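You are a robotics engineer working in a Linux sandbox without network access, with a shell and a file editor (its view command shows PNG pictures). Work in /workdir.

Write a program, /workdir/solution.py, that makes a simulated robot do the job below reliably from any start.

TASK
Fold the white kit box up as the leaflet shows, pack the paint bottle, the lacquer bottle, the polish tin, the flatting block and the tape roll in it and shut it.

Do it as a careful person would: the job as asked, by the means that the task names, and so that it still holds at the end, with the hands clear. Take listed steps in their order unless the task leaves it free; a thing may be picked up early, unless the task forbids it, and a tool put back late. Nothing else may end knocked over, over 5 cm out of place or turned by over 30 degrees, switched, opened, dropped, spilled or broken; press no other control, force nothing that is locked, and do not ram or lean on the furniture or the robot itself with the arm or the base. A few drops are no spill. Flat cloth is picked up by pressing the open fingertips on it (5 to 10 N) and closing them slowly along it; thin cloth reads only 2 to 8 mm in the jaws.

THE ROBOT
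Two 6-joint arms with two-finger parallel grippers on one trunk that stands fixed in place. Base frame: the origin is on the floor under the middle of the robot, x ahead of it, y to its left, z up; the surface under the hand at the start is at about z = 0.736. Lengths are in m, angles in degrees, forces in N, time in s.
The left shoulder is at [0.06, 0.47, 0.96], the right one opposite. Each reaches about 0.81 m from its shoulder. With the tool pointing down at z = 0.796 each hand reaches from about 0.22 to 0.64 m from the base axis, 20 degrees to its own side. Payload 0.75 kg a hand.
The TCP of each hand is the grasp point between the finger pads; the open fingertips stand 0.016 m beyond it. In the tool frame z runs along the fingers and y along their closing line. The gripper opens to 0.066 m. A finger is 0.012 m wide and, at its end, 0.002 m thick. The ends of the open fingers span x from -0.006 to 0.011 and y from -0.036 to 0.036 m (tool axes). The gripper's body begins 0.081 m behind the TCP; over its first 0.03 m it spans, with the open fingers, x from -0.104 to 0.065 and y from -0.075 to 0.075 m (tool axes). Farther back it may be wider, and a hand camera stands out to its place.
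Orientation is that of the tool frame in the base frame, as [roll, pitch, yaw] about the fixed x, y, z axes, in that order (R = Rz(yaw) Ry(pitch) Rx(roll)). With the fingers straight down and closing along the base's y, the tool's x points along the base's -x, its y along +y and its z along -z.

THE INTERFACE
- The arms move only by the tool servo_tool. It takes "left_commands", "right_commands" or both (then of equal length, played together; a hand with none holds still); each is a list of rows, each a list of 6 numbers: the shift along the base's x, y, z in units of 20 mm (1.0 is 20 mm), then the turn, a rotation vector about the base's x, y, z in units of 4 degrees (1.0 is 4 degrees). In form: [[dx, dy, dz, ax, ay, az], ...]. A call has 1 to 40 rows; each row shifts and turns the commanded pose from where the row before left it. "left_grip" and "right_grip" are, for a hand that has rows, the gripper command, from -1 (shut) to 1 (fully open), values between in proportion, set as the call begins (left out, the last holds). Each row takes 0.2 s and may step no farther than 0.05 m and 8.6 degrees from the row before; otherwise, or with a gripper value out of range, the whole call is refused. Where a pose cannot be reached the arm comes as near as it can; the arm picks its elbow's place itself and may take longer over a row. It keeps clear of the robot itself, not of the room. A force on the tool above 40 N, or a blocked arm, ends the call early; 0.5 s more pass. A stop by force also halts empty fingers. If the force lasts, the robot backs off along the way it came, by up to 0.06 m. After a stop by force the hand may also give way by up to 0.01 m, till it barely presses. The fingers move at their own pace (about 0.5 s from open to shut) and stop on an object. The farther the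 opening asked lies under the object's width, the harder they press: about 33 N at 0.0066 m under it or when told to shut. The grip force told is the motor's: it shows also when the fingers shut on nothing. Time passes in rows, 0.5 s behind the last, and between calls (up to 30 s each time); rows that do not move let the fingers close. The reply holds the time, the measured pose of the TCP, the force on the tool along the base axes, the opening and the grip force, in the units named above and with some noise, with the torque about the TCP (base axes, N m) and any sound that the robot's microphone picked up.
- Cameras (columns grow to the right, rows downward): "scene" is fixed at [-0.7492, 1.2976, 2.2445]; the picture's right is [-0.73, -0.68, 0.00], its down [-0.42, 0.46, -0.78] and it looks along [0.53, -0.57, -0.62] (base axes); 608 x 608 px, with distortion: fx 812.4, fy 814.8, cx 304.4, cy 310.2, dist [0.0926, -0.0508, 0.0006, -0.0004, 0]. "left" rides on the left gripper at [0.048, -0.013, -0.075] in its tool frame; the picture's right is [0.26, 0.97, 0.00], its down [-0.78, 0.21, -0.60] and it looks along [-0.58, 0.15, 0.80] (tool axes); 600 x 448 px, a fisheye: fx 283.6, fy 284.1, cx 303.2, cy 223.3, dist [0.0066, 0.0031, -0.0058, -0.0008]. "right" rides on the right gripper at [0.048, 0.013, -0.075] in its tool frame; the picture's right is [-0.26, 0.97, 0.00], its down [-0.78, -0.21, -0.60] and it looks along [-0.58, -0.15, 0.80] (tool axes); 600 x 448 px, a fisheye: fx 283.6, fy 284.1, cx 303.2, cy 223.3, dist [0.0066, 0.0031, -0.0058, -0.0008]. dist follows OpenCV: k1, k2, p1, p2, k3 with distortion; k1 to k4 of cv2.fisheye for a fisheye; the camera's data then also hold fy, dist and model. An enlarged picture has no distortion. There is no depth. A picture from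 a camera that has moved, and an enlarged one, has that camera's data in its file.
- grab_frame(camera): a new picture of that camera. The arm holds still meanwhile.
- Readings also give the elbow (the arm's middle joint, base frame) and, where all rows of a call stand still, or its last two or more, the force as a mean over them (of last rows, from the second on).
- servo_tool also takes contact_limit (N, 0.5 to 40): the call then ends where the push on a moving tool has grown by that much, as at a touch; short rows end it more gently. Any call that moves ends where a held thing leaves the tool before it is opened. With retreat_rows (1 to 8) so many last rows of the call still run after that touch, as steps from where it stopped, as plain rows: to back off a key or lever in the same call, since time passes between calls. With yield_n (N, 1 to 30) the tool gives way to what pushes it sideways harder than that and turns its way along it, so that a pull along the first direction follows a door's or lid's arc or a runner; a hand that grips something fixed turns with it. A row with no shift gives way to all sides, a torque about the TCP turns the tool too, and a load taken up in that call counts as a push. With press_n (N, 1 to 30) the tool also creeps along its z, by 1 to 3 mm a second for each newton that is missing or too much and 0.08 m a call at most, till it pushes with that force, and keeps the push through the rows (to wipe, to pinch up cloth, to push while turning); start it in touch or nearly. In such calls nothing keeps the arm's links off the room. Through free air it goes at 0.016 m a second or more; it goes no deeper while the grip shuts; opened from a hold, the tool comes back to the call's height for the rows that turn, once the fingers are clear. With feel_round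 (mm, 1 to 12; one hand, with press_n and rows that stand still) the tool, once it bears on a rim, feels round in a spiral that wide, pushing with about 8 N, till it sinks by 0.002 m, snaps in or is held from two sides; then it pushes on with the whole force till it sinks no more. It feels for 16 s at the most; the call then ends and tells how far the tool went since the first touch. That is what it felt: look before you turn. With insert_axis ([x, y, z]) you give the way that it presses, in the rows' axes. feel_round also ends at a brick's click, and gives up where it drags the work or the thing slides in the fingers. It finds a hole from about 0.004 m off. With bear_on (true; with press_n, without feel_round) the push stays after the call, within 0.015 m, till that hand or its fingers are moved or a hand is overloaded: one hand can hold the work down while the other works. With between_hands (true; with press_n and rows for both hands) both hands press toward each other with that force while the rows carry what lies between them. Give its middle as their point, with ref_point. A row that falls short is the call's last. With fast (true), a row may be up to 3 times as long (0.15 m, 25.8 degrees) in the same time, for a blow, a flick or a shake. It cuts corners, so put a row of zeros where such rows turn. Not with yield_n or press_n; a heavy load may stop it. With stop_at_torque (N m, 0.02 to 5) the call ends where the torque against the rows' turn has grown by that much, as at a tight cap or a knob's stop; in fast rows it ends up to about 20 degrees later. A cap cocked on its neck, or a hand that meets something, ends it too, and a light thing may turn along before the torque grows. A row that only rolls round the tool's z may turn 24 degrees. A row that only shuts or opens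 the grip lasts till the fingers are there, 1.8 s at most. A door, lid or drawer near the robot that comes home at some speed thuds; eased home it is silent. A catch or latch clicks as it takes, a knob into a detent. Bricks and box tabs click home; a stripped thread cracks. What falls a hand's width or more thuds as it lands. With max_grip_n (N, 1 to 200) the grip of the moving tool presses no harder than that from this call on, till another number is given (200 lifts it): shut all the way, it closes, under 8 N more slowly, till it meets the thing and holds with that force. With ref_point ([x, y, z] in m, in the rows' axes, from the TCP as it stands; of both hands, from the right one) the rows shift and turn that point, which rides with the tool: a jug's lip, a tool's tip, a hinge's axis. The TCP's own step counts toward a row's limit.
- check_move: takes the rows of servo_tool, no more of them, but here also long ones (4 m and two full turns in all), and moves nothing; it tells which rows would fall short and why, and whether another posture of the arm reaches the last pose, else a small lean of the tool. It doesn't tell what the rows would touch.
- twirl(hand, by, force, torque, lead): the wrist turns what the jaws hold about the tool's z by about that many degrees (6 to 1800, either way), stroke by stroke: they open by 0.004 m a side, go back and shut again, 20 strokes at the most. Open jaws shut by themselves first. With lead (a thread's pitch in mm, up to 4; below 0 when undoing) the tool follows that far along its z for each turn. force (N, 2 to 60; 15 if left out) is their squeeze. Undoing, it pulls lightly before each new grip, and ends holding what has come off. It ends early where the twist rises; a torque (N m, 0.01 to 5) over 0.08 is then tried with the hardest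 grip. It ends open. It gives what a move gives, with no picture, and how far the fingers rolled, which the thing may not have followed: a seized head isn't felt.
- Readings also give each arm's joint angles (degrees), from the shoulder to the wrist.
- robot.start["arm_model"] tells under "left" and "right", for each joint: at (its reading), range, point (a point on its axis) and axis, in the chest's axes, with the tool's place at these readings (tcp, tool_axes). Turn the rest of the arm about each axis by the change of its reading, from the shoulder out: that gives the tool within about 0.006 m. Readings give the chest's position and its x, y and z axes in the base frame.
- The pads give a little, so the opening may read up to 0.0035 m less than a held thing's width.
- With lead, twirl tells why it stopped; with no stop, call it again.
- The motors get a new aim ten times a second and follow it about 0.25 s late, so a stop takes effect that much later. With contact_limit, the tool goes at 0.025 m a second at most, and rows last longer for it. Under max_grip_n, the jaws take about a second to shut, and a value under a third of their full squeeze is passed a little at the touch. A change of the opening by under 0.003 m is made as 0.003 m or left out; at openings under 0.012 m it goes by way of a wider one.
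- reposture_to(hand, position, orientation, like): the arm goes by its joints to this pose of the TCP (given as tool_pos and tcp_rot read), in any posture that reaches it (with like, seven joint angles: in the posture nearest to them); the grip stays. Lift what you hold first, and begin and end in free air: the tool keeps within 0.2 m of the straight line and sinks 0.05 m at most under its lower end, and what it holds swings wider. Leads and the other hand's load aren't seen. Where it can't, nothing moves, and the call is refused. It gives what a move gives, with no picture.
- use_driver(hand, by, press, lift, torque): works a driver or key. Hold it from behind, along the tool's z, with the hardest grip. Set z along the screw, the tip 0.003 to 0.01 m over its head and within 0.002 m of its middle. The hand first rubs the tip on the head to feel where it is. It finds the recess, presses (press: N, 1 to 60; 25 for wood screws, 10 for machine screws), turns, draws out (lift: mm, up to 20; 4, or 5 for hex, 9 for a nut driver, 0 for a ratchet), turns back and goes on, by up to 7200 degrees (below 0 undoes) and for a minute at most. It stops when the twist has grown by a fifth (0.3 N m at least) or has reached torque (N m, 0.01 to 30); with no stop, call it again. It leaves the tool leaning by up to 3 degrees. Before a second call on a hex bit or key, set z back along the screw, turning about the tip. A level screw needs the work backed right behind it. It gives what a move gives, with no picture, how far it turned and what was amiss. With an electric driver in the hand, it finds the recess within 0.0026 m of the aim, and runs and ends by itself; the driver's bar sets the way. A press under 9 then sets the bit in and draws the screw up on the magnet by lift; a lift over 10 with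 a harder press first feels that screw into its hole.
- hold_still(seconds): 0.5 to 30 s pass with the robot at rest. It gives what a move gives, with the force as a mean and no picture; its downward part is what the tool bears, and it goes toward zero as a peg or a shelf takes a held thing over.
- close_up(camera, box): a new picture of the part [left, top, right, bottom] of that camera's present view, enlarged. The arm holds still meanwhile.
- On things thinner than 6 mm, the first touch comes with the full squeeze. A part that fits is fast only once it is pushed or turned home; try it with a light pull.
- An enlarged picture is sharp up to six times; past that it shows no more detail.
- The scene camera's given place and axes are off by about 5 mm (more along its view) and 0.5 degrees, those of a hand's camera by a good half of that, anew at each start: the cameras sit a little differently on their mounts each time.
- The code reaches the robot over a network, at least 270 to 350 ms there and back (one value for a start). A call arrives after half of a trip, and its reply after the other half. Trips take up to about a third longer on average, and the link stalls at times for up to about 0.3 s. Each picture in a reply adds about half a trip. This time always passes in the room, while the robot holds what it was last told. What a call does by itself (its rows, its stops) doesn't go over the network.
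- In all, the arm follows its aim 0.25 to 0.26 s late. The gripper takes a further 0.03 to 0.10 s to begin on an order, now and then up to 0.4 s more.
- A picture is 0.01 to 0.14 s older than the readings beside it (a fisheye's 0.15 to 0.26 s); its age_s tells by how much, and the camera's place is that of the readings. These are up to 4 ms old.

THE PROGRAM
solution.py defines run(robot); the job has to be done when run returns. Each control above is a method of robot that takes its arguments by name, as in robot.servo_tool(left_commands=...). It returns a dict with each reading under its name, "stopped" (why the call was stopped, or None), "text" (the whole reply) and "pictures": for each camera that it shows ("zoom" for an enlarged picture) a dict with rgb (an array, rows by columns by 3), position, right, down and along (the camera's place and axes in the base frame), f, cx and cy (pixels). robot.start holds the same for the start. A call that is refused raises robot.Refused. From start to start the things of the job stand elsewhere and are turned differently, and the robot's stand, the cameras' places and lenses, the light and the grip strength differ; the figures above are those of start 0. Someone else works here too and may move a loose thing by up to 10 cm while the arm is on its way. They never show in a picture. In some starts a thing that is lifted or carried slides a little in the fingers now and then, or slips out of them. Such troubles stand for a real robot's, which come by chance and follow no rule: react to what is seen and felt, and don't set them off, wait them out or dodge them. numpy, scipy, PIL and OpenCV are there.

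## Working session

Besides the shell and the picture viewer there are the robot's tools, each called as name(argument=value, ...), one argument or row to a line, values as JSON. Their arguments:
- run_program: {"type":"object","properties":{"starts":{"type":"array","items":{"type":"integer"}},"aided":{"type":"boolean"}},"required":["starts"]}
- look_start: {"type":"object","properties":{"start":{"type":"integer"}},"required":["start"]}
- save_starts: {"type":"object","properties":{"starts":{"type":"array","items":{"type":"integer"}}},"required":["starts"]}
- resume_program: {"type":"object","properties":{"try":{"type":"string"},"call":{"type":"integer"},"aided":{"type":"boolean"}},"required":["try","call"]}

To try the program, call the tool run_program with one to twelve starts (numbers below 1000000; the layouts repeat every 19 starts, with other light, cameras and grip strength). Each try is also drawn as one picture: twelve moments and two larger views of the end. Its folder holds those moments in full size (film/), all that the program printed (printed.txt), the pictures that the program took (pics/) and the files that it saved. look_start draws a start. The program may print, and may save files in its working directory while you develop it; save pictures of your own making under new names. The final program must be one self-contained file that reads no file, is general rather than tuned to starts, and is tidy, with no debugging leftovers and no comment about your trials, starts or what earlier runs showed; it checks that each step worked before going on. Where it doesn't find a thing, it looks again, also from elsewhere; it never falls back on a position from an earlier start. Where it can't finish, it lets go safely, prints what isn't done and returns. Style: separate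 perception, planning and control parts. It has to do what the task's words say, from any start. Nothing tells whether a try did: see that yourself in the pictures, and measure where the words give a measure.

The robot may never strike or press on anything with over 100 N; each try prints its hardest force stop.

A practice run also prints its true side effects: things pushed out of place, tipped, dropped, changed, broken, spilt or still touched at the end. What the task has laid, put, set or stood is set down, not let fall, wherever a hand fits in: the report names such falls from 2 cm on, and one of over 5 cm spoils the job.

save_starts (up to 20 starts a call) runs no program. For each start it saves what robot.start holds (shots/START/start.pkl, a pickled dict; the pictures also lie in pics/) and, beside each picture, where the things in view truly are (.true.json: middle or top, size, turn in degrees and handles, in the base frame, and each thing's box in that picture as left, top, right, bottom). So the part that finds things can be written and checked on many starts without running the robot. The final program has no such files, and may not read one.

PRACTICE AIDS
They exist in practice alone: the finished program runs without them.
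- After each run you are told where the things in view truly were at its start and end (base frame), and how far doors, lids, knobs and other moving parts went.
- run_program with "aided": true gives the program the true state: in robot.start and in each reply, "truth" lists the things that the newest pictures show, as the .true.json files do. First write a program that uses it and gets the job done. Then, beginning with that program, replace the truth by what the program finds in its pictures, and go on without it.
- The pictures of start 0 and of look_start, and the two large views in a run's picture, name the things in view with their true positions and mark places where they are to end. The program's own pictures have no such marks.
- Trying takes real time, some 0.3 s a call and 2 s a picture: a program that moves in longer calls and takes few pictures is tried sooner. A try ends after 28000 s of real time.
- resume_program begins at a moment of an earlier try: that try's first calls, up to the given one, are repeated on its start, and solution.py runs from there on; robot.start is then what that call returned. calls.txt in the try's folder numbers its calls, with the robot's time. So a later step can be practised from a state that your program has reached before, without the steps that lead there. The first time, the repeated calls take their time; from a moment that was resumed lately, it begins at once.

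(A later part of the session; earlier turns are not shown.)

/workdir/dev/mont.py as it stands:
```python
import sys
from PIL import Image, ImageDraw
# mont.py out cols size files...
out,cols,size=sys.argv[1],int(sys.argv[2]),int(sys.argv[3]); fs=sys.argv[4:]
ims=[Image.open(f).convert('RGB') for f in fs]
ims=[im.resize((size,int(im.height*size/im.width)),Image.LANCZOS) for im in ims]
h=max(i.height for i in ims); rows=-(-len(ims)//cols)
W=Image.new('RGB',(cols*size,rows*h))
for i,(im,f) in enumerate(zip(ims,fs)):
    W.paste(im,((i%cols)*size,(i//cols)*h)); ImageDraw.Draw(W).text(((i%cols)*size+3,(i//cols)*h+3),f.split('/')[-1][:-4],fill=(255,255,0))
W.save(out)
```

```bash
cd /workdir && cat src/a_base.py src/b1_box.py src/b2_see.py src/c_control.py
```

```text
import cv2
import numpy as np
from scipy.spatial.transform import Rotation

# ============================================================== geometry helpers
# Lengths are in millimetres; poses are 4 x 4 matrices.

X, Y, Z = np.eye(3)
HANDS = ("left", "right")


def unit(v):
    v = np.asarray(v, float)
    return v / np.linalg.norm(v, axis=-1, keepdims=True)


def from_rotvec(v):
    return cv2.Rodrigues(np.asarray(v, float))[0]


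def to_rotvec(m):
    return Rotation.from_matrix(m).as_rotvec()


def turn(axis, degrees):
    return from_rotvec(unit(axis) * np.radians(degrees))


def pose(point=(0, 0, 0), axes=np.eye(3)):
    t = np.eye(4)
    t[:3, :3], t[:3, 3] = axes, point
    return t


def inverse(t):
    return pose(-t[:3, :3].T @ t[:3, 3], t[:3, :3].T)


def apply(t, points):
    return np.asarray(points, float) @ t[:3, :3].T + t[:3, 3]


def about(point, axis, degrees):
    r = turn(axis, degrees)
    return pose(point - r @ point, r)


def gap(a, b):
    """Shift (mm) and rotation vector (rad) that lead from pose a to pose b."""
    return b[:3, 3] - a[:3, 3], to_rotvec(b[:3, :3] @ a[:3, :3].T)


def blend(a, b, share):
    shift, spin = gap(a, b)
    return pose(a[:3, 3] + shift * share, from_rotvec(spin * share) @ a[:3, :3])


def wrap(degrees, period=360.0):
    return (degrees + period / 2) % period - period / 2


# ============================================================== arm model

SHOULDER = {"left": np.array([60.0, 470.0, 960.0]), "right": np.array([60.0, -470.0, 960.0])}
READ_SIGN = {"left": np.array([-1, 1, 1, -1, 1, -1]), "right": np.ones(6)}
JOINT_LOW = np.radians([-175, -104, 2, -175, -105, -175])
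JOINT_HIGH = np.radians([175, 70, 178, 175, 126, 175])
UPPER_ARM = np.array([59.55, 0.0, 300.0])
FOREARM, WRIST_TO_TCP = 300.0, 199.74
TIP = pose((3.0, 0.0, 16.0))  # the point between the fingertips, in the tool frame


def chain(hand, q):
    """The tip's pose, and a point on and the direction of each joint's axis."""
    r1 = from_rotvec(Z * q[0])
    elbow = SHOULDER[hand] + r1 @ from_rotvec(Y * q[1]) @ UPPER_ARM
    r3 = r1 @ from_rotvec(Y * (q[1] + q[2] - np.pi / 2))
    wrist = elbow + r3[:, 0] * FOREARM
    r4 = r3 @ from_rotvec(X * q[3])
    r5 = r4 @ from_rotvec(Y * q[4])
    r = r5 @ from_rotvec(X * q[5]) @ turn(Y, 90)
    points = np.array([SHOULDER[hand], SHOULDER[hand], elbow, wrist, wrist, wrist])
    axes = np.array([Z, r1[:, 1], r1[:, 1], r3[:, 0], r4[:, 1], r5[:, 0]])
    return pose(wrist + r[:, 2] * WRIST_TO_TCP, r) @ TIP, points, axes


def forward(hand, q):
    return chain(hand, q)[0]


def wrist_of(tip):
    return apply(tip, -TIP[:3, 3] - Z * WRIST_TO_TCP)


def joints_for(hand, tip):
    """Joint angles for a tip pose (elbow up, wrist bent down); stretched if it is too far."""
    w = wrist_of(tip) - SHOULDER[hand]
    heading, reach, span = np.arctan2(w[1], w[0]), np.hypot(w[0], w[1]), np.linalg.norm(w)
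    upper = np.linalg.norm(UPPER_ARM)
    rise = np.arctan2(w[2], reach) + np.arccos(min(1.0, (upper**2 + span**2 - FOREARM**2) / (2 * upper * span)))
    shoulder = np.pi / 2 - rise - np.arctan2(UPPER_ARM[0], UPPER_ARM[2])
    pitch = np.arctan2(upper * np.sin(rise) - w[2], reach - upper * np.cos(rise))
    m = (from_rotvec(Z * heading) @ from_rotvec(Y * pitch)).T @ tip[:3, :3] @ turn(Y, -90)
    return np.array([heading, shoulder, pitch - shoulder + np.pi / 2, np.arctan2(m[1, 0], -m[2, 0]),
                     np.arccos(np.clip(m[0, 0], -1, 1)), np.arctan2(m[0, 1], m[0, 2])])


def gravity_torque(hand, q):
    """The torque of the arm's own weight about each joint, in N m."""
    tip, points, axes = chain(hand, q)
    _, shoulder, elbow, wrist = points[:4]
    links = ((0.93, shoulder + 0.7 * (elbow - shoulder), 2), (0.9, elbow + 0.65 * (wrist - elbow), 3),
             (0.7, wrist + tip[:3, :3] @ (-20, 0, 100), 6))
    return sum(np.cross(axes, middle - points)[:, 2] * -0.00981 * mass * (np.arange(6) < joints)
               for mass, middle, joints in links)


def sag(hand, q):
    return np.radians([0, 0.12, 0.15, 0.85, 0.65, 0]) * gravity_torque(hand, q)


def aim(along, under):
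    """Tool axes with the fingers along one direction and the camera's side toward another."""
    z = unit(along)
    x = unit(under - z * np.dot(under, z))
    return np.stack([x, np.cross(z, x), z], axis=1)


# ============================================================== box model
# Box frame: x across the base, y from the front wall toward the lid, z up from the card's middle plane.
# A panel is given as it lies in the flat blank; "+" and "-" name the panels at positive and negative x.

CARD = 3.0


def mirrored(half):
    return half + [(-x, y) for x, y in reversed(half)]


def make_panels():
    """name: (parent, a point on the crease, the crease's axis, outline)."""
    panels = {
        "base": (None, None, None, mirrored([(96.5, -86.5), (96.5, 86.5)])),
        "front": ("base", (0, -86.5), -X, mirrored([(98, -137.7), (98, -86.5)])),
        "rim": ("front", (0, -137.7), -X, mirrored([(93.7, -144.5), (94, -137.7)])),
        "inner": ("rim", (0, -144.5), -X, mirrored([(36, -194.5), (37.5, -197.5), (69.5, -197.5), (71, -194.5),
                                                    (90.5, -194.5), (93.7, -144.5)])),
        "back": ("base", (0, 86.5), X, mirrored([(96.5, 86.5), (96.5, 137.4)])),
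        "lid": ("back", (0, 137.4), X, mirrored([(92, 137.4), (92, 300.4)])),
        "flap": ("lid", (0, 300.4), X, mirrored([(86.7, 300.4), (75.5, 342)])),
    }
    for s, sign in ((1, "+"), (-1, "-")):
        outlines = {
            "side": ("base", (96.5, 0), -s * Y, [(96.5, -83.5), (147.3, -83.5), (147.3, 83.5), (96.5, 83.5)]),
            "front ear": ("side" + sign, (0, -83), -X,
                          [(99.8, -144.3), (135.5, -144.3), (145.3, -124.5), (145.3, -83), (99.8, -83)]),
            "back ear": ("side" + sign, (0, 83), X,
                         [(99.8, 83), (145.5, 83), (145.5, 121), (135.5, 140.3), (99.8, 140.3)]),
            "wing": ("lid", (92, 0), -s * Y, [(92, 143.3), (100, 144), (108, 149), (117, 159), (126, 173),
                                              (134.5, 190), (134.5, 277), (92, 293)]),
        }
        for name, (parent, point, axis, outline) in outlines.items():
            panels[name + sign] = (parent, (s * point[0], point[1]), axis, [(s * x, y) for x, y in outline][::s])
    return {n: (parent, None if p is None else np.r_[p, 0.0], axis, np.array(outline, float))
            for n, (parent, p, axis, outline) in panels.items()}


PANELS = make_panels()


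def panel_poses(place, folds):
    """For each panel, the transform from the flat blank to the base frame."""
    poses = {}
    for name, (parent, point, axis, _) in PANELS.items():
        poses[name] = place if parent is None else poses[parent] @ about(point, axis, folds.get(name, 0.0))
    return poses


def inside(outline, points):
    """Which of the points lie within the polygon."""
    a, b = outline, np.roll(outline, -1, axis=0)
    x, y = points[:, :1], points[:, 1:2]
    crossing = a[:, 0] + (y - a[:, 1]) * (b[:, 0] - a[:, 0]) / (b[:, 1] - a[:, 1] + 1e-9)
    return (((a[:, 1] > y) != (b[:, 1] > y)) & (x < crossing)).sum(axis=1) % 2 == 1


def make_edges(spacing=3.0):
    """For each panel, points along its cut edges and the outward normals there."""
    edges = {}
    for name, (_, _, _, outline) in PANELS.items():
        points, normals = [], []
        for a, b in zip(outline, np.roll(outline, -1, axis=0)):
            count = int(np.linalg.norm(b - a) / spacing)
            for share in (np.arange(count) + 0.5) / count if count > 1 else []:
                points.append(np.r_[a + (b - a) * share, 0])
                normals.append(np.cross(unit(np.r_[b - a, 0]), Z))
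        points, normals = np.array(points), np.array(normals)
        free = ~np.any([inside(p[3], points + normals * 0.8) for p in PANELS.values()], axis=0)
        edges[name] = points[free], normals[free]
    slots = np.array([(s * x, y, 0) for s in (1, -1) for x in np.arange(38, 70, spacing) for y in (-83.3, -79.0)])
    edges["base"] = slots, np.outer(np.where(slots[:, 1] < -81, 1, -1), Y)
    return edges


EDGES = make_edges()


# ============================================================== perception

class View:
    """A picture and the model of the camera that took it."""

    def __init__(self, picture):
        self.rgb = np.asarray(picture["rgb"], np.float32)
        u, _, vt = np.linalg.svd(np.stack([picture[k] for k in ("right", "down", "along")], axis=1))
        self.place = pose(np.array(picture["position"]) * 1000, u @ vt)
        self.focal = np.array([picture["f"], picture.get("fy", picture["f"])])
        self.middle = np.array([picture["cx"], picture["cy"]])
        self.model = picture.get("model")
        self.dist = np.array(picture.get("dist", np.zeros(5)), float)

    def project(self, points, place=None):
        p = apply(inverse(self.place if place is None else place), points)
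        k = self.dist
        if self.model == "fisheye":
            r = np.linalg.norm(p[..., :2], axis=-1, keepdims=True) + 1e-9
            t = np.arctan2(r, p[..., 2:])
            t2 = np.minimum(t * t, 1.7)
            flat = p[..., :2] / r * t * (1 + t2 * (k[0] + t2 * (k[1] + t2 * (k[2] + t2 * k[3]))))
        else:
            flat = p[..., :2] / np.maximum(p[..., 2:], 1e-3)
            x, y = flat[..., 0], flat[..., 1]
            r2 = np.minimum(x * x + y * y, 1.0)
            skew = np.stack([2 * k[2] * x * y + k[3] * (r2 + 2 * x * x), k[2] * (r2 + 2 * y * y) + 2 * k[3] * x * y], -1)
            flat = flat * (1 + r2 * (k[0] + r2 * (k[1] + r2 * k[4])))[..., None] + skew
        return flat * self.focal + self.middle

    def rays(self, pixels):
        """Unit directions of these pixels in the base frame."""
        matrix = np.array([[self.focal[0], 0, self.middle[0]], [0, self.focal[1], self.middle[1]], [0, 0, 1]])
        undistort = cv2.fisheye.undistortPoints if self.model == "fisheye" else cv2.undistortPoints
        flat = undistort(np.asarray(pixels, float).reshape(-1, 1, 2), matrix, self.dist)[:, 0]
        return unit(np.c_[flat, np.ones(len(flat))]) @ self.place[:3, :3].T

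    def shows(self, pixels, margin=2):
        rows, columns = self.rgb.shape[:2]
        ok = np.all((pixels > margin) & (pixels < (columns - 1 - margin, rows - 1 - margin)), axis=-1)
        if self.model == "fisheye":
            ok &= np.linalg.norm(pixels - self.middle, axis=-1) < 300 - margin
        return ok

    def sample(self, pixels, image=None):
        grid = np.asarray(pixels, np.float32)
        return cv2.remap(self.rgb if image is None else image, grid[..., 0], grid[..., 1], cv2.INTER_LINEAR)


# ============================================================== control

FULL_OPEN = 66.0
GIVE = np.radians([0.3, 0.48, 0.25, 0, 0, 0])  # a joint's lag for each N m of its motor
STIFFNESS = np.array([130, 265, 227, 100, 150, 50])  # N m a radian, against what the tip touches
LAG_RISING = np.radians([0.1, 0.95, 0.38, 0.1, 0.1, 0.1])  # how far a joint trails its aim
LAG_FALLING = np.radians([0.1, 1.5, 0.42, 0.1, 0.1, 0.1])


class Arm:
    """What is known of one arm: readings, the last command, and how both differ from the truth."""

    def __init__(self, name, reply):
        self.name = name
        self.read(reply)
        self.command = forward(name, self.q - sag(name, self.q))
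        self.lead = np.zeros(6)
        self.planned = self.q.copy()
        self.correction = lambda q: np.eye(4)
        self.goal = self.reading.copy()
        self.push = np.zeros(3)
        self.loaded = False

    def read(self, reply):
        get = lambda key: np.array(reply[f"{self.name}_{key}"], float)
        axes = Rotation.from_euler("xyz", get("tcp_rot"), degrees=True).as_matrix()
        self.reading = pose(get("tool_pos") * 1000, axes) @ TIP
        self.q = joints_for(self.name, self.reading)
        self.force = get("mean force" if f"{self.name}_mean force" in reply else "ft_force")
        self.width = float(get("width")) * 1000

    @property
    def tip(self):
        return self.reading @ self.correction(self.q)

    def solve(self, tip):
        """The joint readings at which the tip truly has this pose."""
        q = joints_for(self.name, tip)
        for _ in range(2):
            q = joints_for(self.name, tip @ inverse(self.correction(q)))
        return q

    def learn_drift(self):
        """In free air, the motors' torque tells where their aim really lies."""
        _, points, axes = chain(self.name, self.q)
        lag = -GIVE * (np.cross(axes, points[4] - points) @ self.force) / 1000
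        self.lead[1:3] = lag[1:3]
        self.command = blend(self.command, forward(self.name, self.q + self.lead - sag(self.name, self.q)), 0.3)
        self.planned = self.q.copy()

    def command_for(self, tip, push):
        """The pose to command so that the tip, held back by friction, arrives here and pushes with this force."""
        q = self.solve(tip)
        _, points, axes = chain(self.name, q)
        q = q + np.cross(axes, tip[:3, 3] - points) @ push / 1000 / STIFFNESS
        step = q - self.planned
        share = np.clip(np.abs(step) / np.radians(0.1), 0, 1)
        self.lead += share * (np.where(step > 0, LAG_RISING, -LAG_FALLING) - self.lead)
        self.planned = q
        margin = np.radians(0.5)
        return forward(self.name, np.clip(q + self.lead - sag(self.name, q), JOINT_LOW + margin, JOINT_HIGH - margin))


class Stopped(Exception):
    """A move was cut short by the robot."""


class Mover:
    """Turns tip poses into servo rows."""

    def __init__(self, robot):
        self.robot = robot
        self.arms = {h: Arm(h, robot.start) for h in HANDS}
        self.heard = []

    def move(self, ways=None, grips=None, speed=120.0, rest=1, **options):
        """Lead each hand through its tip poses, in step with the other one."""
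        ways = {h: w if isinstance(w, list) else [w] for h, w in (ways or {}).items()}
        grips = grips or {}
        hands = [h for h in HANDS if h in ways or h in grips]
        rows = []
        for k in range(max(map(len, ways.values()), default=0)):
            stops = {h: w[k] if isinstance(w[k], tuple) else (w[k], np.zeros(3)) for h, w in ways.items() if k < len(w)}
            legs = {h: (self.arms[h].goal, stop[0]) for h, stop in stops.items()}
            gaps = [gap(*leg) for leg in legs.values()]
            count = int(max(max(np.linalg.norm(s) / (speed * 0.2), np.degrees(np.linalg.norm(r)) / 6.5)
                            for s, r in gaps)) + 1
            for i in range(1, count + 1):
                pushes = {h: self.arms[h].push + (stop[1] - self.arms[h].push) * i / count for h, stop in stops.items()}
                rows += self.rows_to({h: self.arms[h].command_for(blend(*leg, i / count), pushes[h])
                                      for h, leg in legs.items()})
            for h, stop in stops.items():
                self.arms[h].goal, self.arms[h].push = stop
        rows += [{}] * rest
        for h, width in grips.items():
            options[f"{h}_grip"] = float(np.clip(2 * width / FULL_OPEN - 1, -1, 1))
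        for k in range(0, len(rows), 40):
            commands = {f"{h}_commands": [row.get(h, [0.0] * 6) for row in rows[k:k + 40]] for h in hands}
            reply = self.robot.servo_tool(**commands, **options)
            self.take(reply)
            if reply["stopped"]:
                for h in hands:
                    self.restart(h)
                raise Stopped(reply["stopped"])
        for h in ways:
            if not self.arms[h].loaded:
                self.arms[h].learn_drift()

    def rows_to(self, commands):
        to_tcp = inverse(TIP)
        gaps = {h: gap(self.arms[h].command @ to_tcp, c @ to_tcp) for h, c in commands.items()}
        count = int(max(max(np.linalg.norm(s) / 49, np.degrees(np.linalg.norm(r)) / 8.5) for s, r in gaps.values())) + 1
        for h, c in commands.items():
            self.arms[h].command = c
        return [{h: (np.r_[s / 20, np.degrees(r) / 4] / count).tolist() for h, (s, r) in gaps.items()}] * count

    def take(self, reply):
        for arm in self.arms.values():
            arm.read(reply)

    def restart(self, hand):
        """After a stop, the robot takes its commands from where it stands."""
        arm = self.arms[hand]
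        arm.command, arm.goal, arm.planned = arm.reading.copy(), arm.tip, arm.q.copy()
        arm.push = np.zeros(3)

    def settle(self, hand, tolerance=1.5, tries=3):
        arm = self.arms[hand]
        for _ in range(tries):
            if np.linalg.norm(gap(arm.tip, arm.goal)[0]) < tolerance:
                break
            self.move({hand: arm.goal})
```

```bash
cd /workdir && cat exp/head6.py exp/e7.py dev/spy.py dev/build.sh dev/dry.py dev/show.sh
```

```text
from spy import CAL6
import pickle,os
np.set_printoptions(precision=1,suppress=True,linewidth=200)
class Ex:
    def __init__(s,robot):
        s.d=d=Spy(robot); s.m=m=Mover(d)
        s.scene=pickle.load(open('/workdir/shots/6/start.pkl','rb'))['pictures']['scene']
        for h in HANDS:
            o=np.radians(CAL6[h][0]); o[5]*=2
            m.arms[h].correction=lambda q,h=h,o=o: inverse(forward(h,q))@forward(h,q+o)
            m.arms[h].goal=m.arms[h].tip
        s.setbox()
    def setbox(s):
        b=s.d.truth['white kit box']; s.B=pose(np.r_[np.array(b['centre'][:2])*1e3,741.8],turn(Z,b['yaw']))
    def W(s,p,R,off=(0,0,0)): return s.B@pose(p,R)@pose(-np.array(off))
    def go(s,tag,ways=None,grips=None,**k):
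        o=''
        try: s.m.move(ways,grips,**k)
        except Stopped: o='STOP'
        for h in set(ways or {})|set(grips or {}):
            a=s.m.arms[h]; o+=' %s %s e%s F%s w%.0f'%(h[0],apply(inverse(s.B),a.tip[:3,3]),s.B[:3,:3].T@gap(a.goal,a.tip)[0],a.force.round(),a.width)
        s.d.say(s.d.n,tag,o,'|',s.d.angles())
    def zoom(s,p,half=130): s.d.zoom(apply(s.B,p),half,s.scene)
    def tipzoom(s,h,y=0,half=50):
        v=View(s.d.start['pictures'][h]); a=Arm(h,s.d.start); c=v.project(apply(a.reading,[0,y,0]))
        s.d.close_up(camera=h,box=[int(c[0]-half),int(c[1]-half),int(c[0]+half),int(c[1]+half)])
    def grab(s,h): s.d.grab_frame(camera=h)
def run(robot):
    e=Ex(robot)
    try: main(e)
    finally: e.d.save()
from spy import CAL6
import pickle,os
np.set_printoptions(precision=1,suppress=True,linewidth=200)
class Ex:
    def __init__(s,robot):
        s.d=d=Spy(robot); s.m=m=Mover(d)
        s.scene=pickle.load(open('/workdir/shots/6/start.pkl','rb'))['pictures']['scene']
        for h in HANDS:
            o=np.radians(CAL6[h][0]); o[5]*=2
            m.arms[h].correction=lambda q,h=h,o=o: inverse(forward(h,q))@forward(h,q+o)
            m.arms[h].goal=m.arms[h].tip
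        s.setbox()
    def setbox(s):
        b=s.d.truth['white kit box']; s.B=pose(np.r_[np.array(b['centre'][:2])*1e3,741.8],turn(Z,b['yaw']))
    def W(s,p,R,off=(0,0,0)): return s.B@pose(p,R)@pose(-np.array(off))
    def go(s,tag,ways=None,grips=None,**k):
        o=''
        try: s.m.move(ways,grips,**k)
        except Stopped: o='STOP'
        for h in set(ways or {})|set(grips or {}):
            a=s.m.arms[h]; o+=' %s %s e%s F%s w%.0f'%(h[0],apply(inverse(s.B),a.tip[:3,3]),s.B[:3,:3].T@gap(a.goal,a.tip)[0],a.force.round(),a.width)
        s.d.say(s.d.n,tag,o,'|',s.d.angles())
    def zoom(s,p,half=130): s.d.zoom(apply(s.B,p),half,s.scene)
    def tipzoom(s,h,y=0,half=50):
        v=View(s.d.start['pictures'][h]); a=Arm(h,s.d.start); c=v.project(apply(a.reading,[0,y,0]))
        s.d.close_up(camera=h,box=[int(c[0]-half),int(c[1]-half),int(c[0]+half),int(c[1]+half)])
    def grab(s,h): s.d.grab_frame(camera=h)
def run(robot):
    e=Ex(robot)
    try: main(e)
    finally: e.d.save()
def main(e):
    W=e.W; L,R='left','right'; A=e.m.arms
    e.zoom([60,-20,0],150)
    RL=aim([0.3,-0.6,-1],Y)
    H=lambda z: W([-20,-5,z],RL)
    e.go('up',{L:[H(60),H(8)]},{L:0})
    A[L].loaded=True
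    e.go('press',{L:[H(3),(H(3),-Z*16)]},speed=40)
    now=lambda: e.d.truth['white kit box right side']['now']
    for w,roll,fr,top in ((60,8,5,16),(60,8,7,16),(60,8,13,16),(60,20,7,16),(60,12,7,60),(60,12,9,60),(60,12,11,60),(60,12,7,60)):
        e.d.say('TRY',w,roll,fr,top)
        RR=turn(Y,roll)@aim([0,0.75,-1],-Y); s=np.sign(RR[0,1])
        P=lambda u,z,v=-15: W([u,v,z],RR,(6,s*w/2,0))
        A[R].loaded=False
        e.setbox()
        e.m.move({R:[P(158,40),P(158,6)]},{R:w})
        A[R].loaded=True
        e.go('in',{R:[P(154,-1.5),(P(154,-1.5),-Z*3),(P(147,-1.5),-Z*5-X*fr),(P(147,-1.5),-Z*5-X*(fr+2))]},speed=30)
        def arc(a):
            r=np.array([np.cos(np.radians(a)),0,np.sin(np.radians(a))]); t=np.cross(r,Y)
            return P(96.5+51*r[0],51*r[2]-1.5), -r*fr+t*min(3,0.2*a)+Z*2
        for a in (8,16,24,32,45,60):
            if a>top: break
            e.go('a%d'%a,{R:arc(a)},speed=30)
            if now()<2: break
        if top<20:
            for i in range(4):
                if now()<2: break
                e.d.hold_still(seconds=4); e.d.say(e.d.angles())
        e.go('off',{R:P(160,30)})
        if now()>8: break
    else: return
    e.go('relax',{R:P(155,2)},speed=60)
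    for u in (108,88,80,64,64):
        e.go('fold',{R:[P(140,6),P(u,30)]},speed=60)
        e.go('free',{R:[P(130,20),P(155,10)]},speed=60)
    e.d.hold_still(seconds=20); e.d.say(e.d.angles())
    e.go('fold',{R:[P(135,14),P(80,30),P(64,25),P(62,14)]},speed=60)
    e.go('free',{R:[P(80,30),P(130,20),P(155,10)]},speed=60)
    e.go('fold',{R:[P(135,14),P(80,30),P(64,25),P(62,6)]},speed=60)
    e.d.hold_still(seconds=30); e.d.say(e.d.angles())
    e.go('free',{R:[P(80,30),P(130,20),P(155,10)]},speed=60)
    for i in range(2): e.d.hold_still(seconds=30); e.d.say(e.d.angles())
import pickle, numpy as np, time
class Spy:
    """wraps the robot: logs every call"""
    def __init__(s,robot):
        s._r=robot; s.start=robot.start; s.Refused=robot.Refused; s.log=[]; s.truth={}; s.last=robot.start; s.f=open('log.txt','w'); s.n=0; s.t0=time.time()
        s._note('start',{},robot.start)
    def say(s,*a): print(*a,file=s.f,flush=True)
    def _note(s,name,kw,r):
        if 'left_tool_pos' in r: s.last=r
        s.fresh=[t['name'] for t in r.get('truth',[])]
        for t in r.get('truth',[]): s.truth[t['name']]=t
        s.log.append(dict(call=name,kw=kw,reply={k:v for k,v in r.items() if k!='pictures'},last={k:v for k,v in s.last.items() if k not in('pictures','truth','text')},pics=r.get('pictures')))
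        extra=[l for l in r['text'].split('\n') if not l.startswith(('left_','right_','left j','right j','chest','time'))]
        if name in('servo_tool','hold_still') and (extra or r['stopped']): s.say('   #',s.n,r['stopped'],extra)
    def __getattr__(s,name):
        def call(**kw):
            r=getattr(s._r,name)(**kw); s.n+=1; s._note(name,kw,r); return r
        return call
    def save(s): pickle.dump(s.log,open('log.pkl','wb'))
    def angles(s):
        if 'white kit box' not in s.truth: return ''
        b=s.truth['white kit box']
        return ' '.join('%s=%.1f'%(''.join(w[0] for w in n[14:].split()) if n[14:]!='lid' else 'lid',s.truth[n]['now']) for n in sorted(s.fresh) if 'now' in s.truth[n] and abs(s.truth[n]['now'])>=0.25)+' box %s %d %d'%(np.round(np.array(b['centre'])*1000).astype(int).tolist(),b['yaw'],b['tilt'])
    def zoom(s,p,half,c):
        q=np.array(p)/1e3-c['position']; z=q@c['along']
        x=q@c['right']/z*c['f']+c['cx']; y=q@c['down']/z*c['f']+c['cy']; h=min(300,half/1e3/z*c['f'])
        x=np.clip(x,h,607-h); y=np.clip(y,h,607-h)
        return s.close_up(camera='scene',box=[int(x-h),int(y-h),int(x+h),int(y+h)])
CAL6={'left':([-1.69,0.62,-0.44,3.85,-0.82,0.75],[5.77,-0.47,-7.55,-0.38,0.23,0.77]),'right':([1.07,0.2,-0.12,-2.92,-0.56,0.14],[-1.11,1.85,1.91,-0.31,0.07,0.04])}
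#!/bin/bash
# build.sh experiment.py : parts + experiment -> solution.py ; also dev/core.py
cd /workdir; cat src/[a-y]*.py > dev/core.py
(cat dev/core.py; echo; echo "import sys; sys.path.insert(0,'/workdir/dev')"; echo "from spy import Spy"; cat $1) > solution.py
python3 -m py_compile solution.py
"""kinematic dry run of solution.py: reach check only"""
import sys,os,pickle,json,runpy,numpy as np
sys.path.insert(0,'/workdir/dev')
from core import *
S=int(sys.argv[1]) if len(sys.argv)>1 else 6
class Fake:
    class Refused(Exception): pass
    def __init__(s):
        s.start=pickle.load(open(f'/workdir/shots/{S}/start.pkl','rb'))
        s.start['truth']=json.load(open(f'/workdir/shots/{S}/pics/000_scene.true.json'))['things']
        s.r=dict(s.start); s.r['text']=''; s.r['stopped']=None
    def __getattr__(s,n): return lambda **k: s.r
os.makedirs('/tmp/dry',exist_ok=True); os.chdir('/tmp/dry')
g={}; exec(open('/workdir/solution.py').read(),g)
def move(self,ways=None,grips=None,**k):
    for h,w in (ways or {}).items():
        a=self.arms[h]
        for p in (w if isinstance(w,list) else [w]):
            if isinstance(p,tuple): p=p[0]
            for t in np.linspace(0.2,1,5):
                pp=blend(a.goal,p,t); q=a.solve(pp); d=np.degrees(q)
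                low=min(apply(pp,[x,y,-97])[0] for x in (-20,20) for y in (-75,75))
                if d[1]>68 or d[2]<15 or d[4]<12 or d[4]>120 or abs(d[5])>170 or low<165: print('!!',h,d.round(),round(low),p[:3,3].round()); break
            a.goal=p; a.q=a.solve(p); a.reading=forward(h,a.q); a.force=np.degrees(a.q)[[1,4,5]]
g['Mover'].move=move
g['run'](Fake())
if len(sys.argv)>2: print(open('log.txt').read())
#!/bin/bash
# show.sh [cols size] : log and pictures of the newest run
R=$(ls -d /workdir/runs/* | tail -1); cut -c1-220 $R/log.txt
python3 /workdir/dev/mont.py /tmp/m.png ${1:-3} ${2:-500} $(ls $R/pics/*.png | grep -v /000_)
```

View /workdir/start0/pics/000_scene.png

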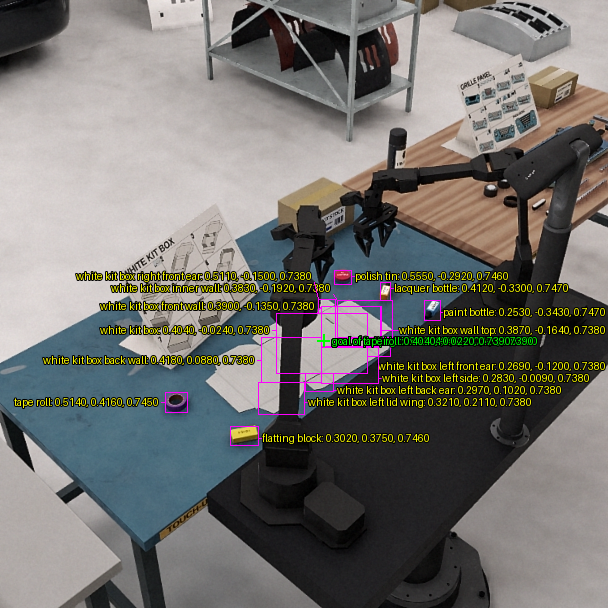

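```bash
cd /workdir && ls runs; ls pics | head; cat exp/e8.py | tail -13; cat shots/6/pics/000_scene.true.json | head -c 5000; ls runs/025*/ runs/025*/film
```

```text
002_start4
003_start4
004_start6
005_start15
005_start6
006_start4
007_start4
008_start12
008_start6
009_start6
010_start6
011_start6
012_start6
013_start6
014_start6
015_start6
016_start6
017_start6
018_start6
019_start6
020_start6
021_start6
022_start6
023_start6
024_start6
025_start6
    finally: e.d.save()
def main(e):
    W=e.W; L,R='left','right'; A=e.m.arms
    e.zoom([60,-20,0],150)
    w,roll=60,12
    RR=turn(Y,roll)@aim([0,0.75,-1],-Y); s=np.sign(RR[0,1])
    P=lambda u,z,v=-15: W([u,v,z],RR,(6,s*w/2,0))
    A[R].loaded=True
    for t in (0,0,0,0,30,30,60,120,0):
        e.go('fold',{R:[P(110,25),P(80,30),P(64,25),P(62,16)]},speed=60)
        for i in range(t//30): e.d.hold_still(seconds=30)
        e.d.say(t,e.d.angles())
        e.go('free',{R:[P(80,30),P(125,25)]},speed=60)
{"time_s": 0.0, "things": [{"name": "white kit box", "centre": [0.39, -0.05, 0.742], "size": [0.193, 0.173, 0.003], "yaw": 0.0, "tilt": 0, "foot_top_z": [0.74, 0.743], "box": [236, 283, 379, 365]}, {"name": "paint bottle", "centre": [0.35, -0.336, 0.751], "size": [0.076, 0.024, 0.022], "yaw": -85.0, "tilt": 0, "foot_top_z": [0.74, 0.762], "box": [327, 413, 363, 458]}, {"name": "white kit box inside", "top": [0.39, -0.049, 0.743], "size": [0.166, 0.136], "yaw": 0.0}, {"name": "lacquer bottle", "centre": [0.384, -0.455, 0.751], "size": [0.076, 0.024, 0.022], "yaw": -91.0, "tilt": 0, "foot_top_z": [0.74, 0.762], "box": [385, 465, 422, 518]}, {"name": "polish tin", "centre": [0.49, -0.34, 0.75], "size": [0.051, 0.051, 0.02], "yaw": 131.0, "tilt": 0, "foot_top_z": [0.74, 0.76], "box": [420, 399, 456, 433]}, {"name": "flatting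 block", "centre": [0.283, 0.336, 0.75], "size": [0.064, 0.032, 0.02], "yaw": -37.0, "tilt": 0, "foot_top_z": [0.74, 0.76], "box": [173, 209, 209, 230]}, {"name": "tape roll", "centre": [0.444, 0.369, 0.749], "size": [0.054, 0.054, 0.018], "yaw": 100.0, "tilt": 0, "foot_top_z": [0.74, 0.758], "box": [249, 190, 275, 210]}, {"name": "white kit box back wall", "centre": [0.39, 0.062, 0.742], "moves": "turns", "axis": [1.0, 0.0, 0.0], "pivot": [0.39, 0.036, 0.742], "now": -0.0, "shut_open": [90.0, 0.0], "box": [228, 268, 339, 303]}, {"name": "white kit box left back ear", "centre": [0.268, 0.062, 0.742], "handles": [[0.279, 0.083, 0.742]], "moves": "turns", "axis": [1.0, 0.0, 0.0], "pivot": [0.268, 0.033, 0.742], "now": 0.0, "shut_open": [90.0, 0.0], "box": [204, 287, 235, 309]}, {"name": "white kit box lid", "centre": [0.39, 0.169, 0.742], "moves": "turns", "axis": [1.0, 0.0, 0.0], "pivot": [0.39, 0.087, 0.742], "now": 0.0, "shut_open": [90.0, 0.0], "box": [208, 226, 327, 287]}, {"name": "white kit box left lid wing", "centre": [0.279, 0.172, 0.742], "handles": [[0.263, 0.184, 0.742]], "moves": "turns", "axis": [0.0, 1.0, 0.0], "pivot": [0.298, 0.169, 0.742], "now": 0.0, "shut_open": [90.0, 0.0], "box": [189, 243, 230, 287]}, {"name": "white kit box left side", "centre": [0.268, -0.05, 0.742], "moves": "turns", "axis": [0.0, 1.0, 0.0], "pivot": [0.294, -0.05, 0.742], "now": 0.0, "shut_open": [90.0, 0.0], "box": [208, 305, 265, 370]}, {"name": "white kit box right back ear", "centre": [0.512, 0.061, 0.742], "handles": [[0.508, 0.083, 0.742]], "moves": "turns", "axis": [1.0, 0.0, 0.0], "pivot": [0.513, 0.033, 0.742], "now": 0.0, "shut_open": [90.0, 0.0], "box": [330, 263, 364, 283]}, {"name": "white kit box right lid wing", "centre": [0.502, 0.172, 0.742], "handles": [[0.517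, 0.184, 0.742]], "moves": "turns", "axis": [0.0, -1.0, 0.0], "pivot": [0.482, 0.169, 0.742], "now": 0.0, "shut_open": [90.0, 0.0], "box": [300, 228, 338, 268]}, {"name": "white kit box left front ear", "centre": [0.268, -0.163, 0.742], "handles": [[0.278, -0.185, 0.742]], "moves": "turns", "axis": [-1.0, 0.0, 0.0], "pivot": [0.267, -0.133, 0.742], "now": -0.0, "shut_open": [90.0, 0.0], "box": [235, 362, 274, 393]}, {"name": "white kit box right side", "centre": [0.512, -0.05, 0.742], "moves": "turns", "axis": [0.0, -1.0, 0.0], "pivot": [0.487, -0.05, 0.742], "now": 0.0, "shut_open": [90.0, 0.0], "box": [340, 279, 406, 339]}]}runs/025_start6/:
calls.txt
film
film.png
log.pkl
log.txt
pics
printed.txt
solution.py

runs/025_start6/film:
00_0s.png
01_16s.png
02_39s.png
03_57s.png
04_78s.png
05_97s.png
06_112s.png
07_154s.png
08_209s.png
09_314s.png
10_411s.png
11_480s.png
```

View /workdir/runs/025_start6/film.png

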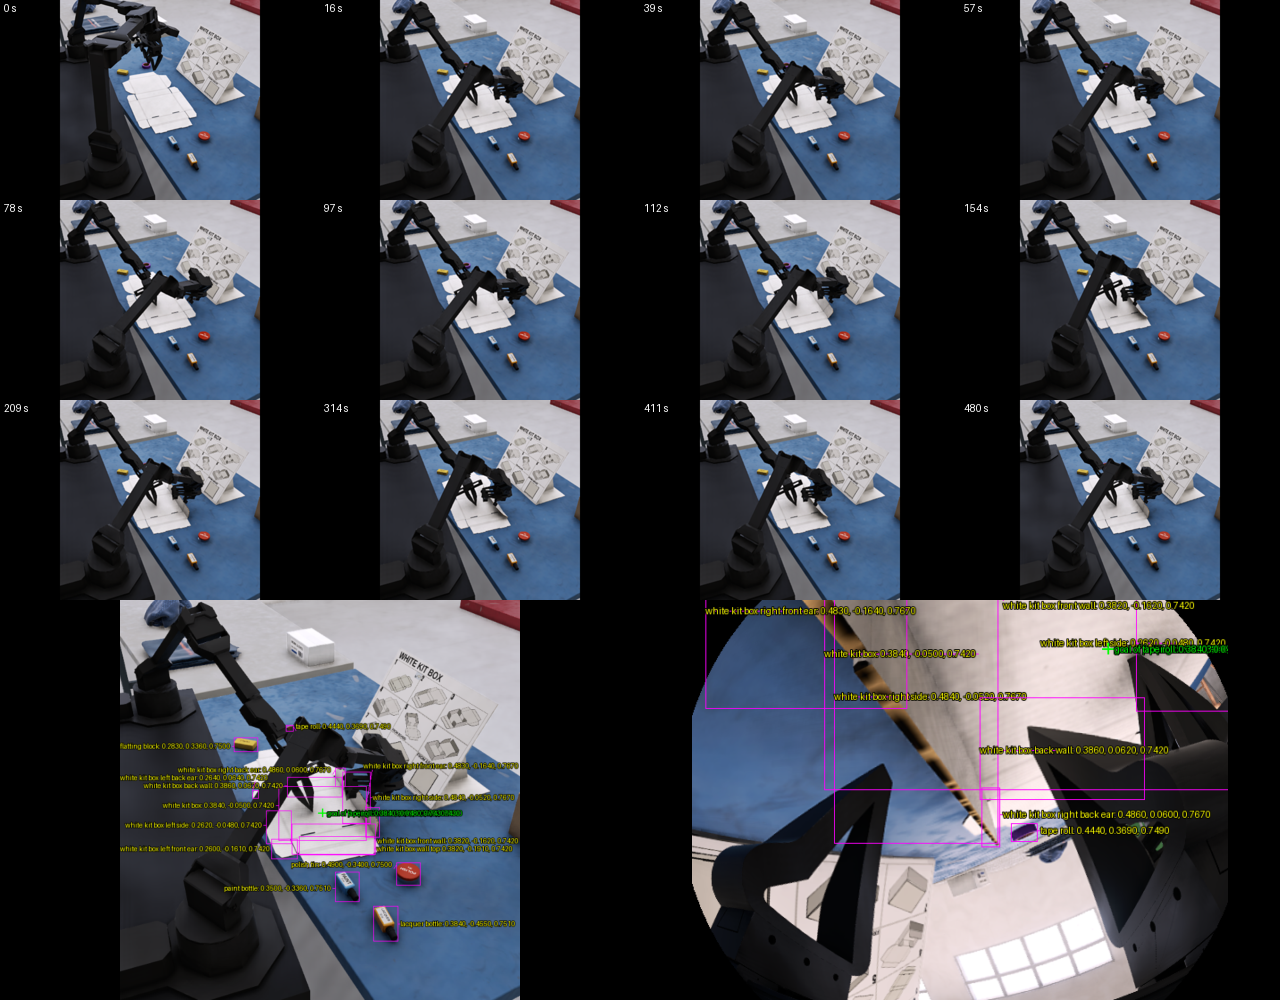

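```bash
cd /workdir && ls runs/002*/pics runs/003*/pics runs/004*/pics; ls /tmp/*.png | head -50; cat runs/024*/log.txt | cut -c1-200 | tail -50
```

```text
runs/002_start4/pics:
000_left.json
000_left.png
000_right.json
000_right.png
000_scene.json
000_scene.png
001_zoom.json
001_zoom.png
002_zoom.json
002_zoom.png
003_zoom.json
003_zoom.png
004_zoom.json
004_zoom.png

runs/003_start4/pics:
000_left.json
000_left.png
000_right.json
000_right.png
000_scene.json
000_scene.png
029_zoom.json
029_zoom.png
031_zoom.json
031_zoom.png
034_zoom.json
034_zoom.png
035_zoom.json
035_zoom.png
036_left.json
036_left.png

runs/004_start6/pics:
000_left.json
000_left.png
000_right.json
000_right.png
000_scene.json
000_scene.png
001_zoom.json
001_zoom.png
003_left.json
003_left.png
004_right.json
004_right.png
022_zoom.json
022_zoom.png
023_right.json
023_right.png
039_zoom.json
039_zoom.png
040_right.json
040_right.png
059_zoom.json
059_zoom.png
/tmp/m.png
/tmp/rect.png
/tmp/sc0.png
/tmp/sc18.png
/tmp/sc9.png
10 in  r [118.5 -10.3   6.9] e[ 0.7 -0.1  0.6] F[18.  2.  8.] w61 |  box [390, -50, 742] 0 0
11 a8  r [117.4  -9.8  11.5] e[-0.4  0.4 -1.9] F[ 16.   3. -10.] w61 | rs=5.0 box [390, -50, 742] 0 0
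12 a16  r [116.  -10.1  18.8] e[-0.3  0.1 -1.5] F[ 25.   9. -11.] w61 | rs=13.6 box [390, -50, 742] 0 0
rs=13.6 box [390, -50, 742] 0 0
rs=13.6 box [390, -50, 742] 0 0
rs=13.5 box [390, -50, 742] 0 0
rs=13.5 box [390, -50, 742] 0 0
17 off  r [132.7  -9.8  39.1] e[1.9 0.4 1.3] F[-20. -10.   3.] w60 |  box [390, -50, 742] 0 0
TRY 60 8 13 16
19 in  r [115.   -9.4   6.8] e[-2.7  0.8  0.5] F[30.  6.  6.] w63 |  box [389, -50, 742] 0 0
20 a8  r [113.6  -9.6  11.2] e[-4.2  0.6 -2.1] F[11. -2. -8.] w61 | rs=4.7 box [387, -50, 742] 0 0
21 a16  r [112.2  -9.9  17.7] e[-4.1  0.3 -2.6] F[30.  9. -9.] w62 | rs=12.3 box [387, -50, 742] 0 0
rs=12.4 box [386, -50, 742] 0 0
rs=12.4 box [386, -50, 742] 0 0
rs=12.4 box [386, -50, 742] 0 0
rs=12.3 box [386, -50, 742] 0 0
26 off  r [132.5 -10.1  40.3] e[1.7 0.1 2.6] F[-8. -4.  3.] w60 |  box [386, -50, 742] 0 0
TRY 60 20 7 16
28 in  r [121.5 -11.8  13.3] e[ 1.5 -1.6  1.2] F[30.  8.  7.] w61 |  box [386, -50, 742] 0 0
29 a8  r [120.3  -9.5  17.5] e[ 0.3  0.7 -1.7] F[ 1. -4. -7.] w60 | rs=3.8 box [386, -50, 742] 0 0
30 a16  r [106.6  -0.5  25.1] e[-11.9   9.7  -1.1] F[25. 12. -7.] w60 | rs=1.0 box [386, -50, 742] 0 0
31 off  r [134.4  -9.2  44.9] e[1.4 1.  1.2] F[-25. -12.   3.] w60 | rs=1.0 box [386, -50, 742] 0 0
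TRY 60 12 7 60
33 in  r [120.5 -10.7   9.2] e[ 2.1 -0.5  0.9] F[ 8. -3.  8.] w61 | rs=1.0 box [386, -50, 742] 0 0
34 a8  r [117.9  -9.1  12.8] e[-0.5  1.1 -2.6] F[ 3. -2. -9.] w61 | rs=4.8 box [386, -50, 742] 0 0
35 a16  r [116.1  -9.1  21.2] e[-0.8  1.1 -1.1] F[30. 11. -9.] w61 | rs=14.5 box [386, -50, 742] 0 0
36 a24  r [114.5  -9.3  27.6] e[-0.   0.9 -1.4] F[29. 10. -9.] w61 | rs=21.9 box [386, -50, 742] 0 0
37 a32  r [111.8  -9.5  33.3] e[ 0.6  0.7 -2. ] F[27. 10. -7.] w61 | rs=29.3 box [386, -50, 742] 0 0
38 a45  r [104.5  -9.4  44.1] e[ 0.6  0.8 -0.3] F[25.  9. -6.] w61 | rs=43.9 box [386, -50, 742] 0 0
39 a60  r [93.1 -9.5 52. ] e[-0.3  0.7 -0.4] F[23.  9. -3.] w61 | rs=60.5 box [386, -50, 742] 0 0
40 off  r [131.7  -6.8  40.7] e[0.3 3.4 0.9] F[-20. -11.   4.] w60 | rs=27.4 box [386, -50, 742] 0 0
41 relax  r [127.3  -8.8  13.1] e[0.9 1.4 1.3] F[-1. -1.  4.] w60 | rs=27.4 box [386, -50, 742] 0 0
42 fold  r [ 84.4 -10.4  40.1] e[ 5.  -0.2  0.4] F[20. 11. -8.] w60 | rs=67.7 box [386, -50, 742] 0 0
43 free  r [126.9  -8.8  21.2] e[0.5 1.4 1.5] F[-20. -10.   4.] w60 | rs=32.2 box [386, -50, 742] 0 0
44 fold  r [ 66.  -10.6  39.3] e[ 6.6 -0.4 -0.5] F[22. 12. -9.] w61 | rs=94.6 box [386, -50, 742] 0 0
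45 free  r [127.3  -7.3  21. ] e[0.9 2.9 1.3] F[-21. -10.   4.] w60 | rs=46.6 box [386, -50, 742] 0 0
46 fold  r [ 61.1 -13.5  38.4] e[ 9.7 -3.3 -1.4] F[ 21.   9. -10.] w61 | rs=104.6 box [386, -50, 742] 0 0
47 free  r [128.2  -8.6  21. ] e[1.8 1.6 1.3] F[-20.  -9.   4.] w60 | rs=52.2 box [386, -50, 742] 0 0
48 fold  r [ 43.9 -12.1  43. ] e[ 8.5 -1.9  3.3] F[17.  7. -6.] w60 | rs=126.0 box [385, -50, 742] -1 0
49 free  r [126.9  -8.7  20.8] e[0.5 1.5 1.1] F[-20. -10.   4.] w60 | rs=63.8 box [385, -50, 742] -1 0
50 fold  r [ 43.8 -13.6  43.3] e[ 8.4 -3.4  3.6] F[18.  8. -6.] w60 | rs=125.6 box [385, -50, 742] -1 0
51 free  r [127.2  -8.7  22.2] e[0.8 1.5 2.5] F[-20. -10.   4.] w60 | rs=67.2 box [385, -50, 742] -1 0
rs=67.2 box [385, -50, 742] -1 0
53 fold  r [ 44.3 -13.5  32.6] e[10.9 -3.3  8.9] F[ 9.  0. 10.] w60 | rbe=-2.4 rfe=-2.4 rs=135.8 box [385, -50, 742] -1 0
54 free  r [126.5  -9.1  22.1] e[0.1 1.1 2.4] F[-19. -10.   4.] w60 | rbe=-1.2 rfe=-1.2 rs=72.9 box [385, -50, 742] -1 0
55 fold  r [ 44.9 -10.9  30.9] e[11.5 -0.7 15.2] F[ 4. -2. 13.] w60 | rbe=-4.5 rfe=-4.5 rs=137.2 box [385, -50, 742] -1 0
rbe=-8.8 rfe=-8.8 rs=138.8 box [385, -50, 742] -1 0
57 free  r [125.9  -9.3  21.1] e[-0.5  0.9  1.4] F[-20. -10.   5.] w60 | rbe=-0.8 rfe=-0.8 rs=82.7 box [385, -50, 742] -1 0
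rbe=-0.8 rfe=-0.8 rs=82.7 box [385, -50, 742] -1 0
rbe=-0.8 rfe=-0.8 rs=82.7 box [385, -50, 742] -1 0
```

```bash
cd /workdir && python3 dev/mont.py /tmp/m.png 2 700 runs/002_start4/pics/00[1-4]_zoom.png; cat runs/025*/log.txt | cut -c1-200
```

```text
2 fold  r [ 46.9 -13.5  29.3] e[13.5 -3.3  3.5] F[14.  2. 10.] w60 | rbe=-7.1 rfe=-7.1 rs=138.6 box [385, -50, 742] -1 0
0 rbe=-7.1 rfe=-7.1 rs=138.6 box [385, -50, 742] -1 0
3 free  r [ 96.3 -11.5  27.5] e[-0.1 -1.3 -7.2] F[-17.  -9.   5.] w60 | rbe=-0.9 rfe=-0.9 rs=82.8 box [385, -50, 742] -1 0
4 fold  r [ 47.8 -13.2  29.6] e[14.4 -3.   3.9] F[ 7. -2. 12.] w60 | rbe=-4.3 rfe=-4.3 rs=137.0 box [385, -50, 742] -1 0
0 rbe=-4.3 rfe=-4.3 rs=137.0 box [385, -50, 742] -1 0
5 free  r [ 97.1 -11.5  27.1] e[ 0.7 -1.3 -7.6] F[-16.  -8.   4.] w60 | rbe=-0.9 rfe=-1.0 rs=82.8 box [385, -50, 742] -1 0
6 fold  r [ 47.1 -13.5  30.1] e[13.7 -3.3  4.4] F[ 9.  0. 11.] w60 | rbe=-4.6 rfe=-4.6 rs=137.2 box [385, -50, 742] -1 0
0 rbe=-4.6 rfe=-4.6 rs=137.2 box [385, -50, 742] -1 0
7 free  r [ 96.7 -12.1  27.2] e[ 0.3 -1.9 -7.5] F[-16.  -8.   3.] w60 | rbe=-0.8 rfe=-0.8 rs=82.8 box [385, -50, 742] -1 0
8 fold  r [ 46.8 -15.1  30.4] e[13.4 -4.9  4.7] F[11. -0. 11.] w60 | rbe=-4.5 rfe=-4.6 rs=137.2 box [385, -50, 742] -1 0
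0 rbe=-4.5 rfe=-4.6 rs=137.2 box [385, -50, 742] -1 0
9 free  r [ 97.5 -11.9  27.4] e[ 1.1 -1.7 -7.4] F[-17.  -9.   3.] w60 | rbe=-1.0 rfe=-0.9 rs=82.8 box [385, -50, 742] -1 0
10 fold  r [ 47.6 -14.6  29.4] e[14.2 -4.4  3.7] F[ 8. -0. 11.] w60 | rbe=-4.8 rfe=-4.8 rs=137.2 box [385, -50, 742] -1 0
30 rbe=-8.4 rfe=-8.5 rs=138.7 box [385, -50, 742] -1 0
12 free  r [ 97.5 -12.8  27.1] e[ 1.1 -2.6 -7.6] F[-17.  -9.   3.] w60 | rbe=-0.8 rfe=-0.8 rs=82.8 box [385, -50, 742] -1 0
13 fold  r [ 48.  -13.6  29.2] e[14.6 -3.4  3.5] F[ 8. -1. 12.] w60 | rbe=-4.5 rfe=-4.5 rs=137.1 box [385, -50, 742] -1 0
30 rbe=-6.6 rfe=-6.7 rs=137.8 box [385, -50, 742] -1 0
15 free  r [ 97.1 -13.3  28.4] e[ 0.7 -3.1 -6.3] F[-17.  -9.   4.] w60 | rbe=-0.9 rfe=-0.8 rs=82.8 box [385, -50, 742] -1 0
16 fold  r [ 47.9 -14.6  29.5] e[14.5 -4.4  3.7] F[ 9. -1. 11.] w60 | rbe=-3.7 rfe=-3.7 rs=136.6 box [385, -50, 742] -1 0
60 rbe=-6.2 rfe=-6.3 rs=137.6 box [384, -50, 742] -1 0
19 free  r [ 98.4 -12.9  27.9] e[ 2.  -2.7 -6.8] F[-17.  -9.   5.] w60 | rbe=-0.9 rfe=-0.9 rs=82.8 box [384, -50, 742] -1 0
20 fold  r [ 48.4 -14.5  29. ] e[15.  -4.3  3.3] F[10.  1. 11.] w60 | rbe=-3.2 rfe=-3.2 rs=136.5 box [384, -50, 742] -1 0
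120 rbe=-6.6 rfe=-6.7 rs=137.8 box [384, -50, 742] -1 0
25 free  r [ 98.2 -12.8  26. ] e[ 1.8 -2.6 -8.7] F[-16.  -9.   4.] w60 | rbe=-0.9 rfe=-0.9 rs=82.8 box [384, -50, 742] -1 0
26 fold  r [ 49.1 -14.3  28.5] e[15.7 -4.1  2.8] F[10. -1. 10.] w60 | rbe=-2.2 rfe=-2.2 rs=135.6 box [384, -50, 742] -1 0
0 rbe=-2.2 rfe=-2.2 rs=135.6 box [384, -50, 742] -1 0
27 free  r [100.3 -12.3  27.2] e[ 3.9 -2.1 -7.6] F[-17.  -9.   4.] w60 | rbe=-1.2 rfe=-1.2 rs=82.8 box [384, -50, 742] -1 0
```

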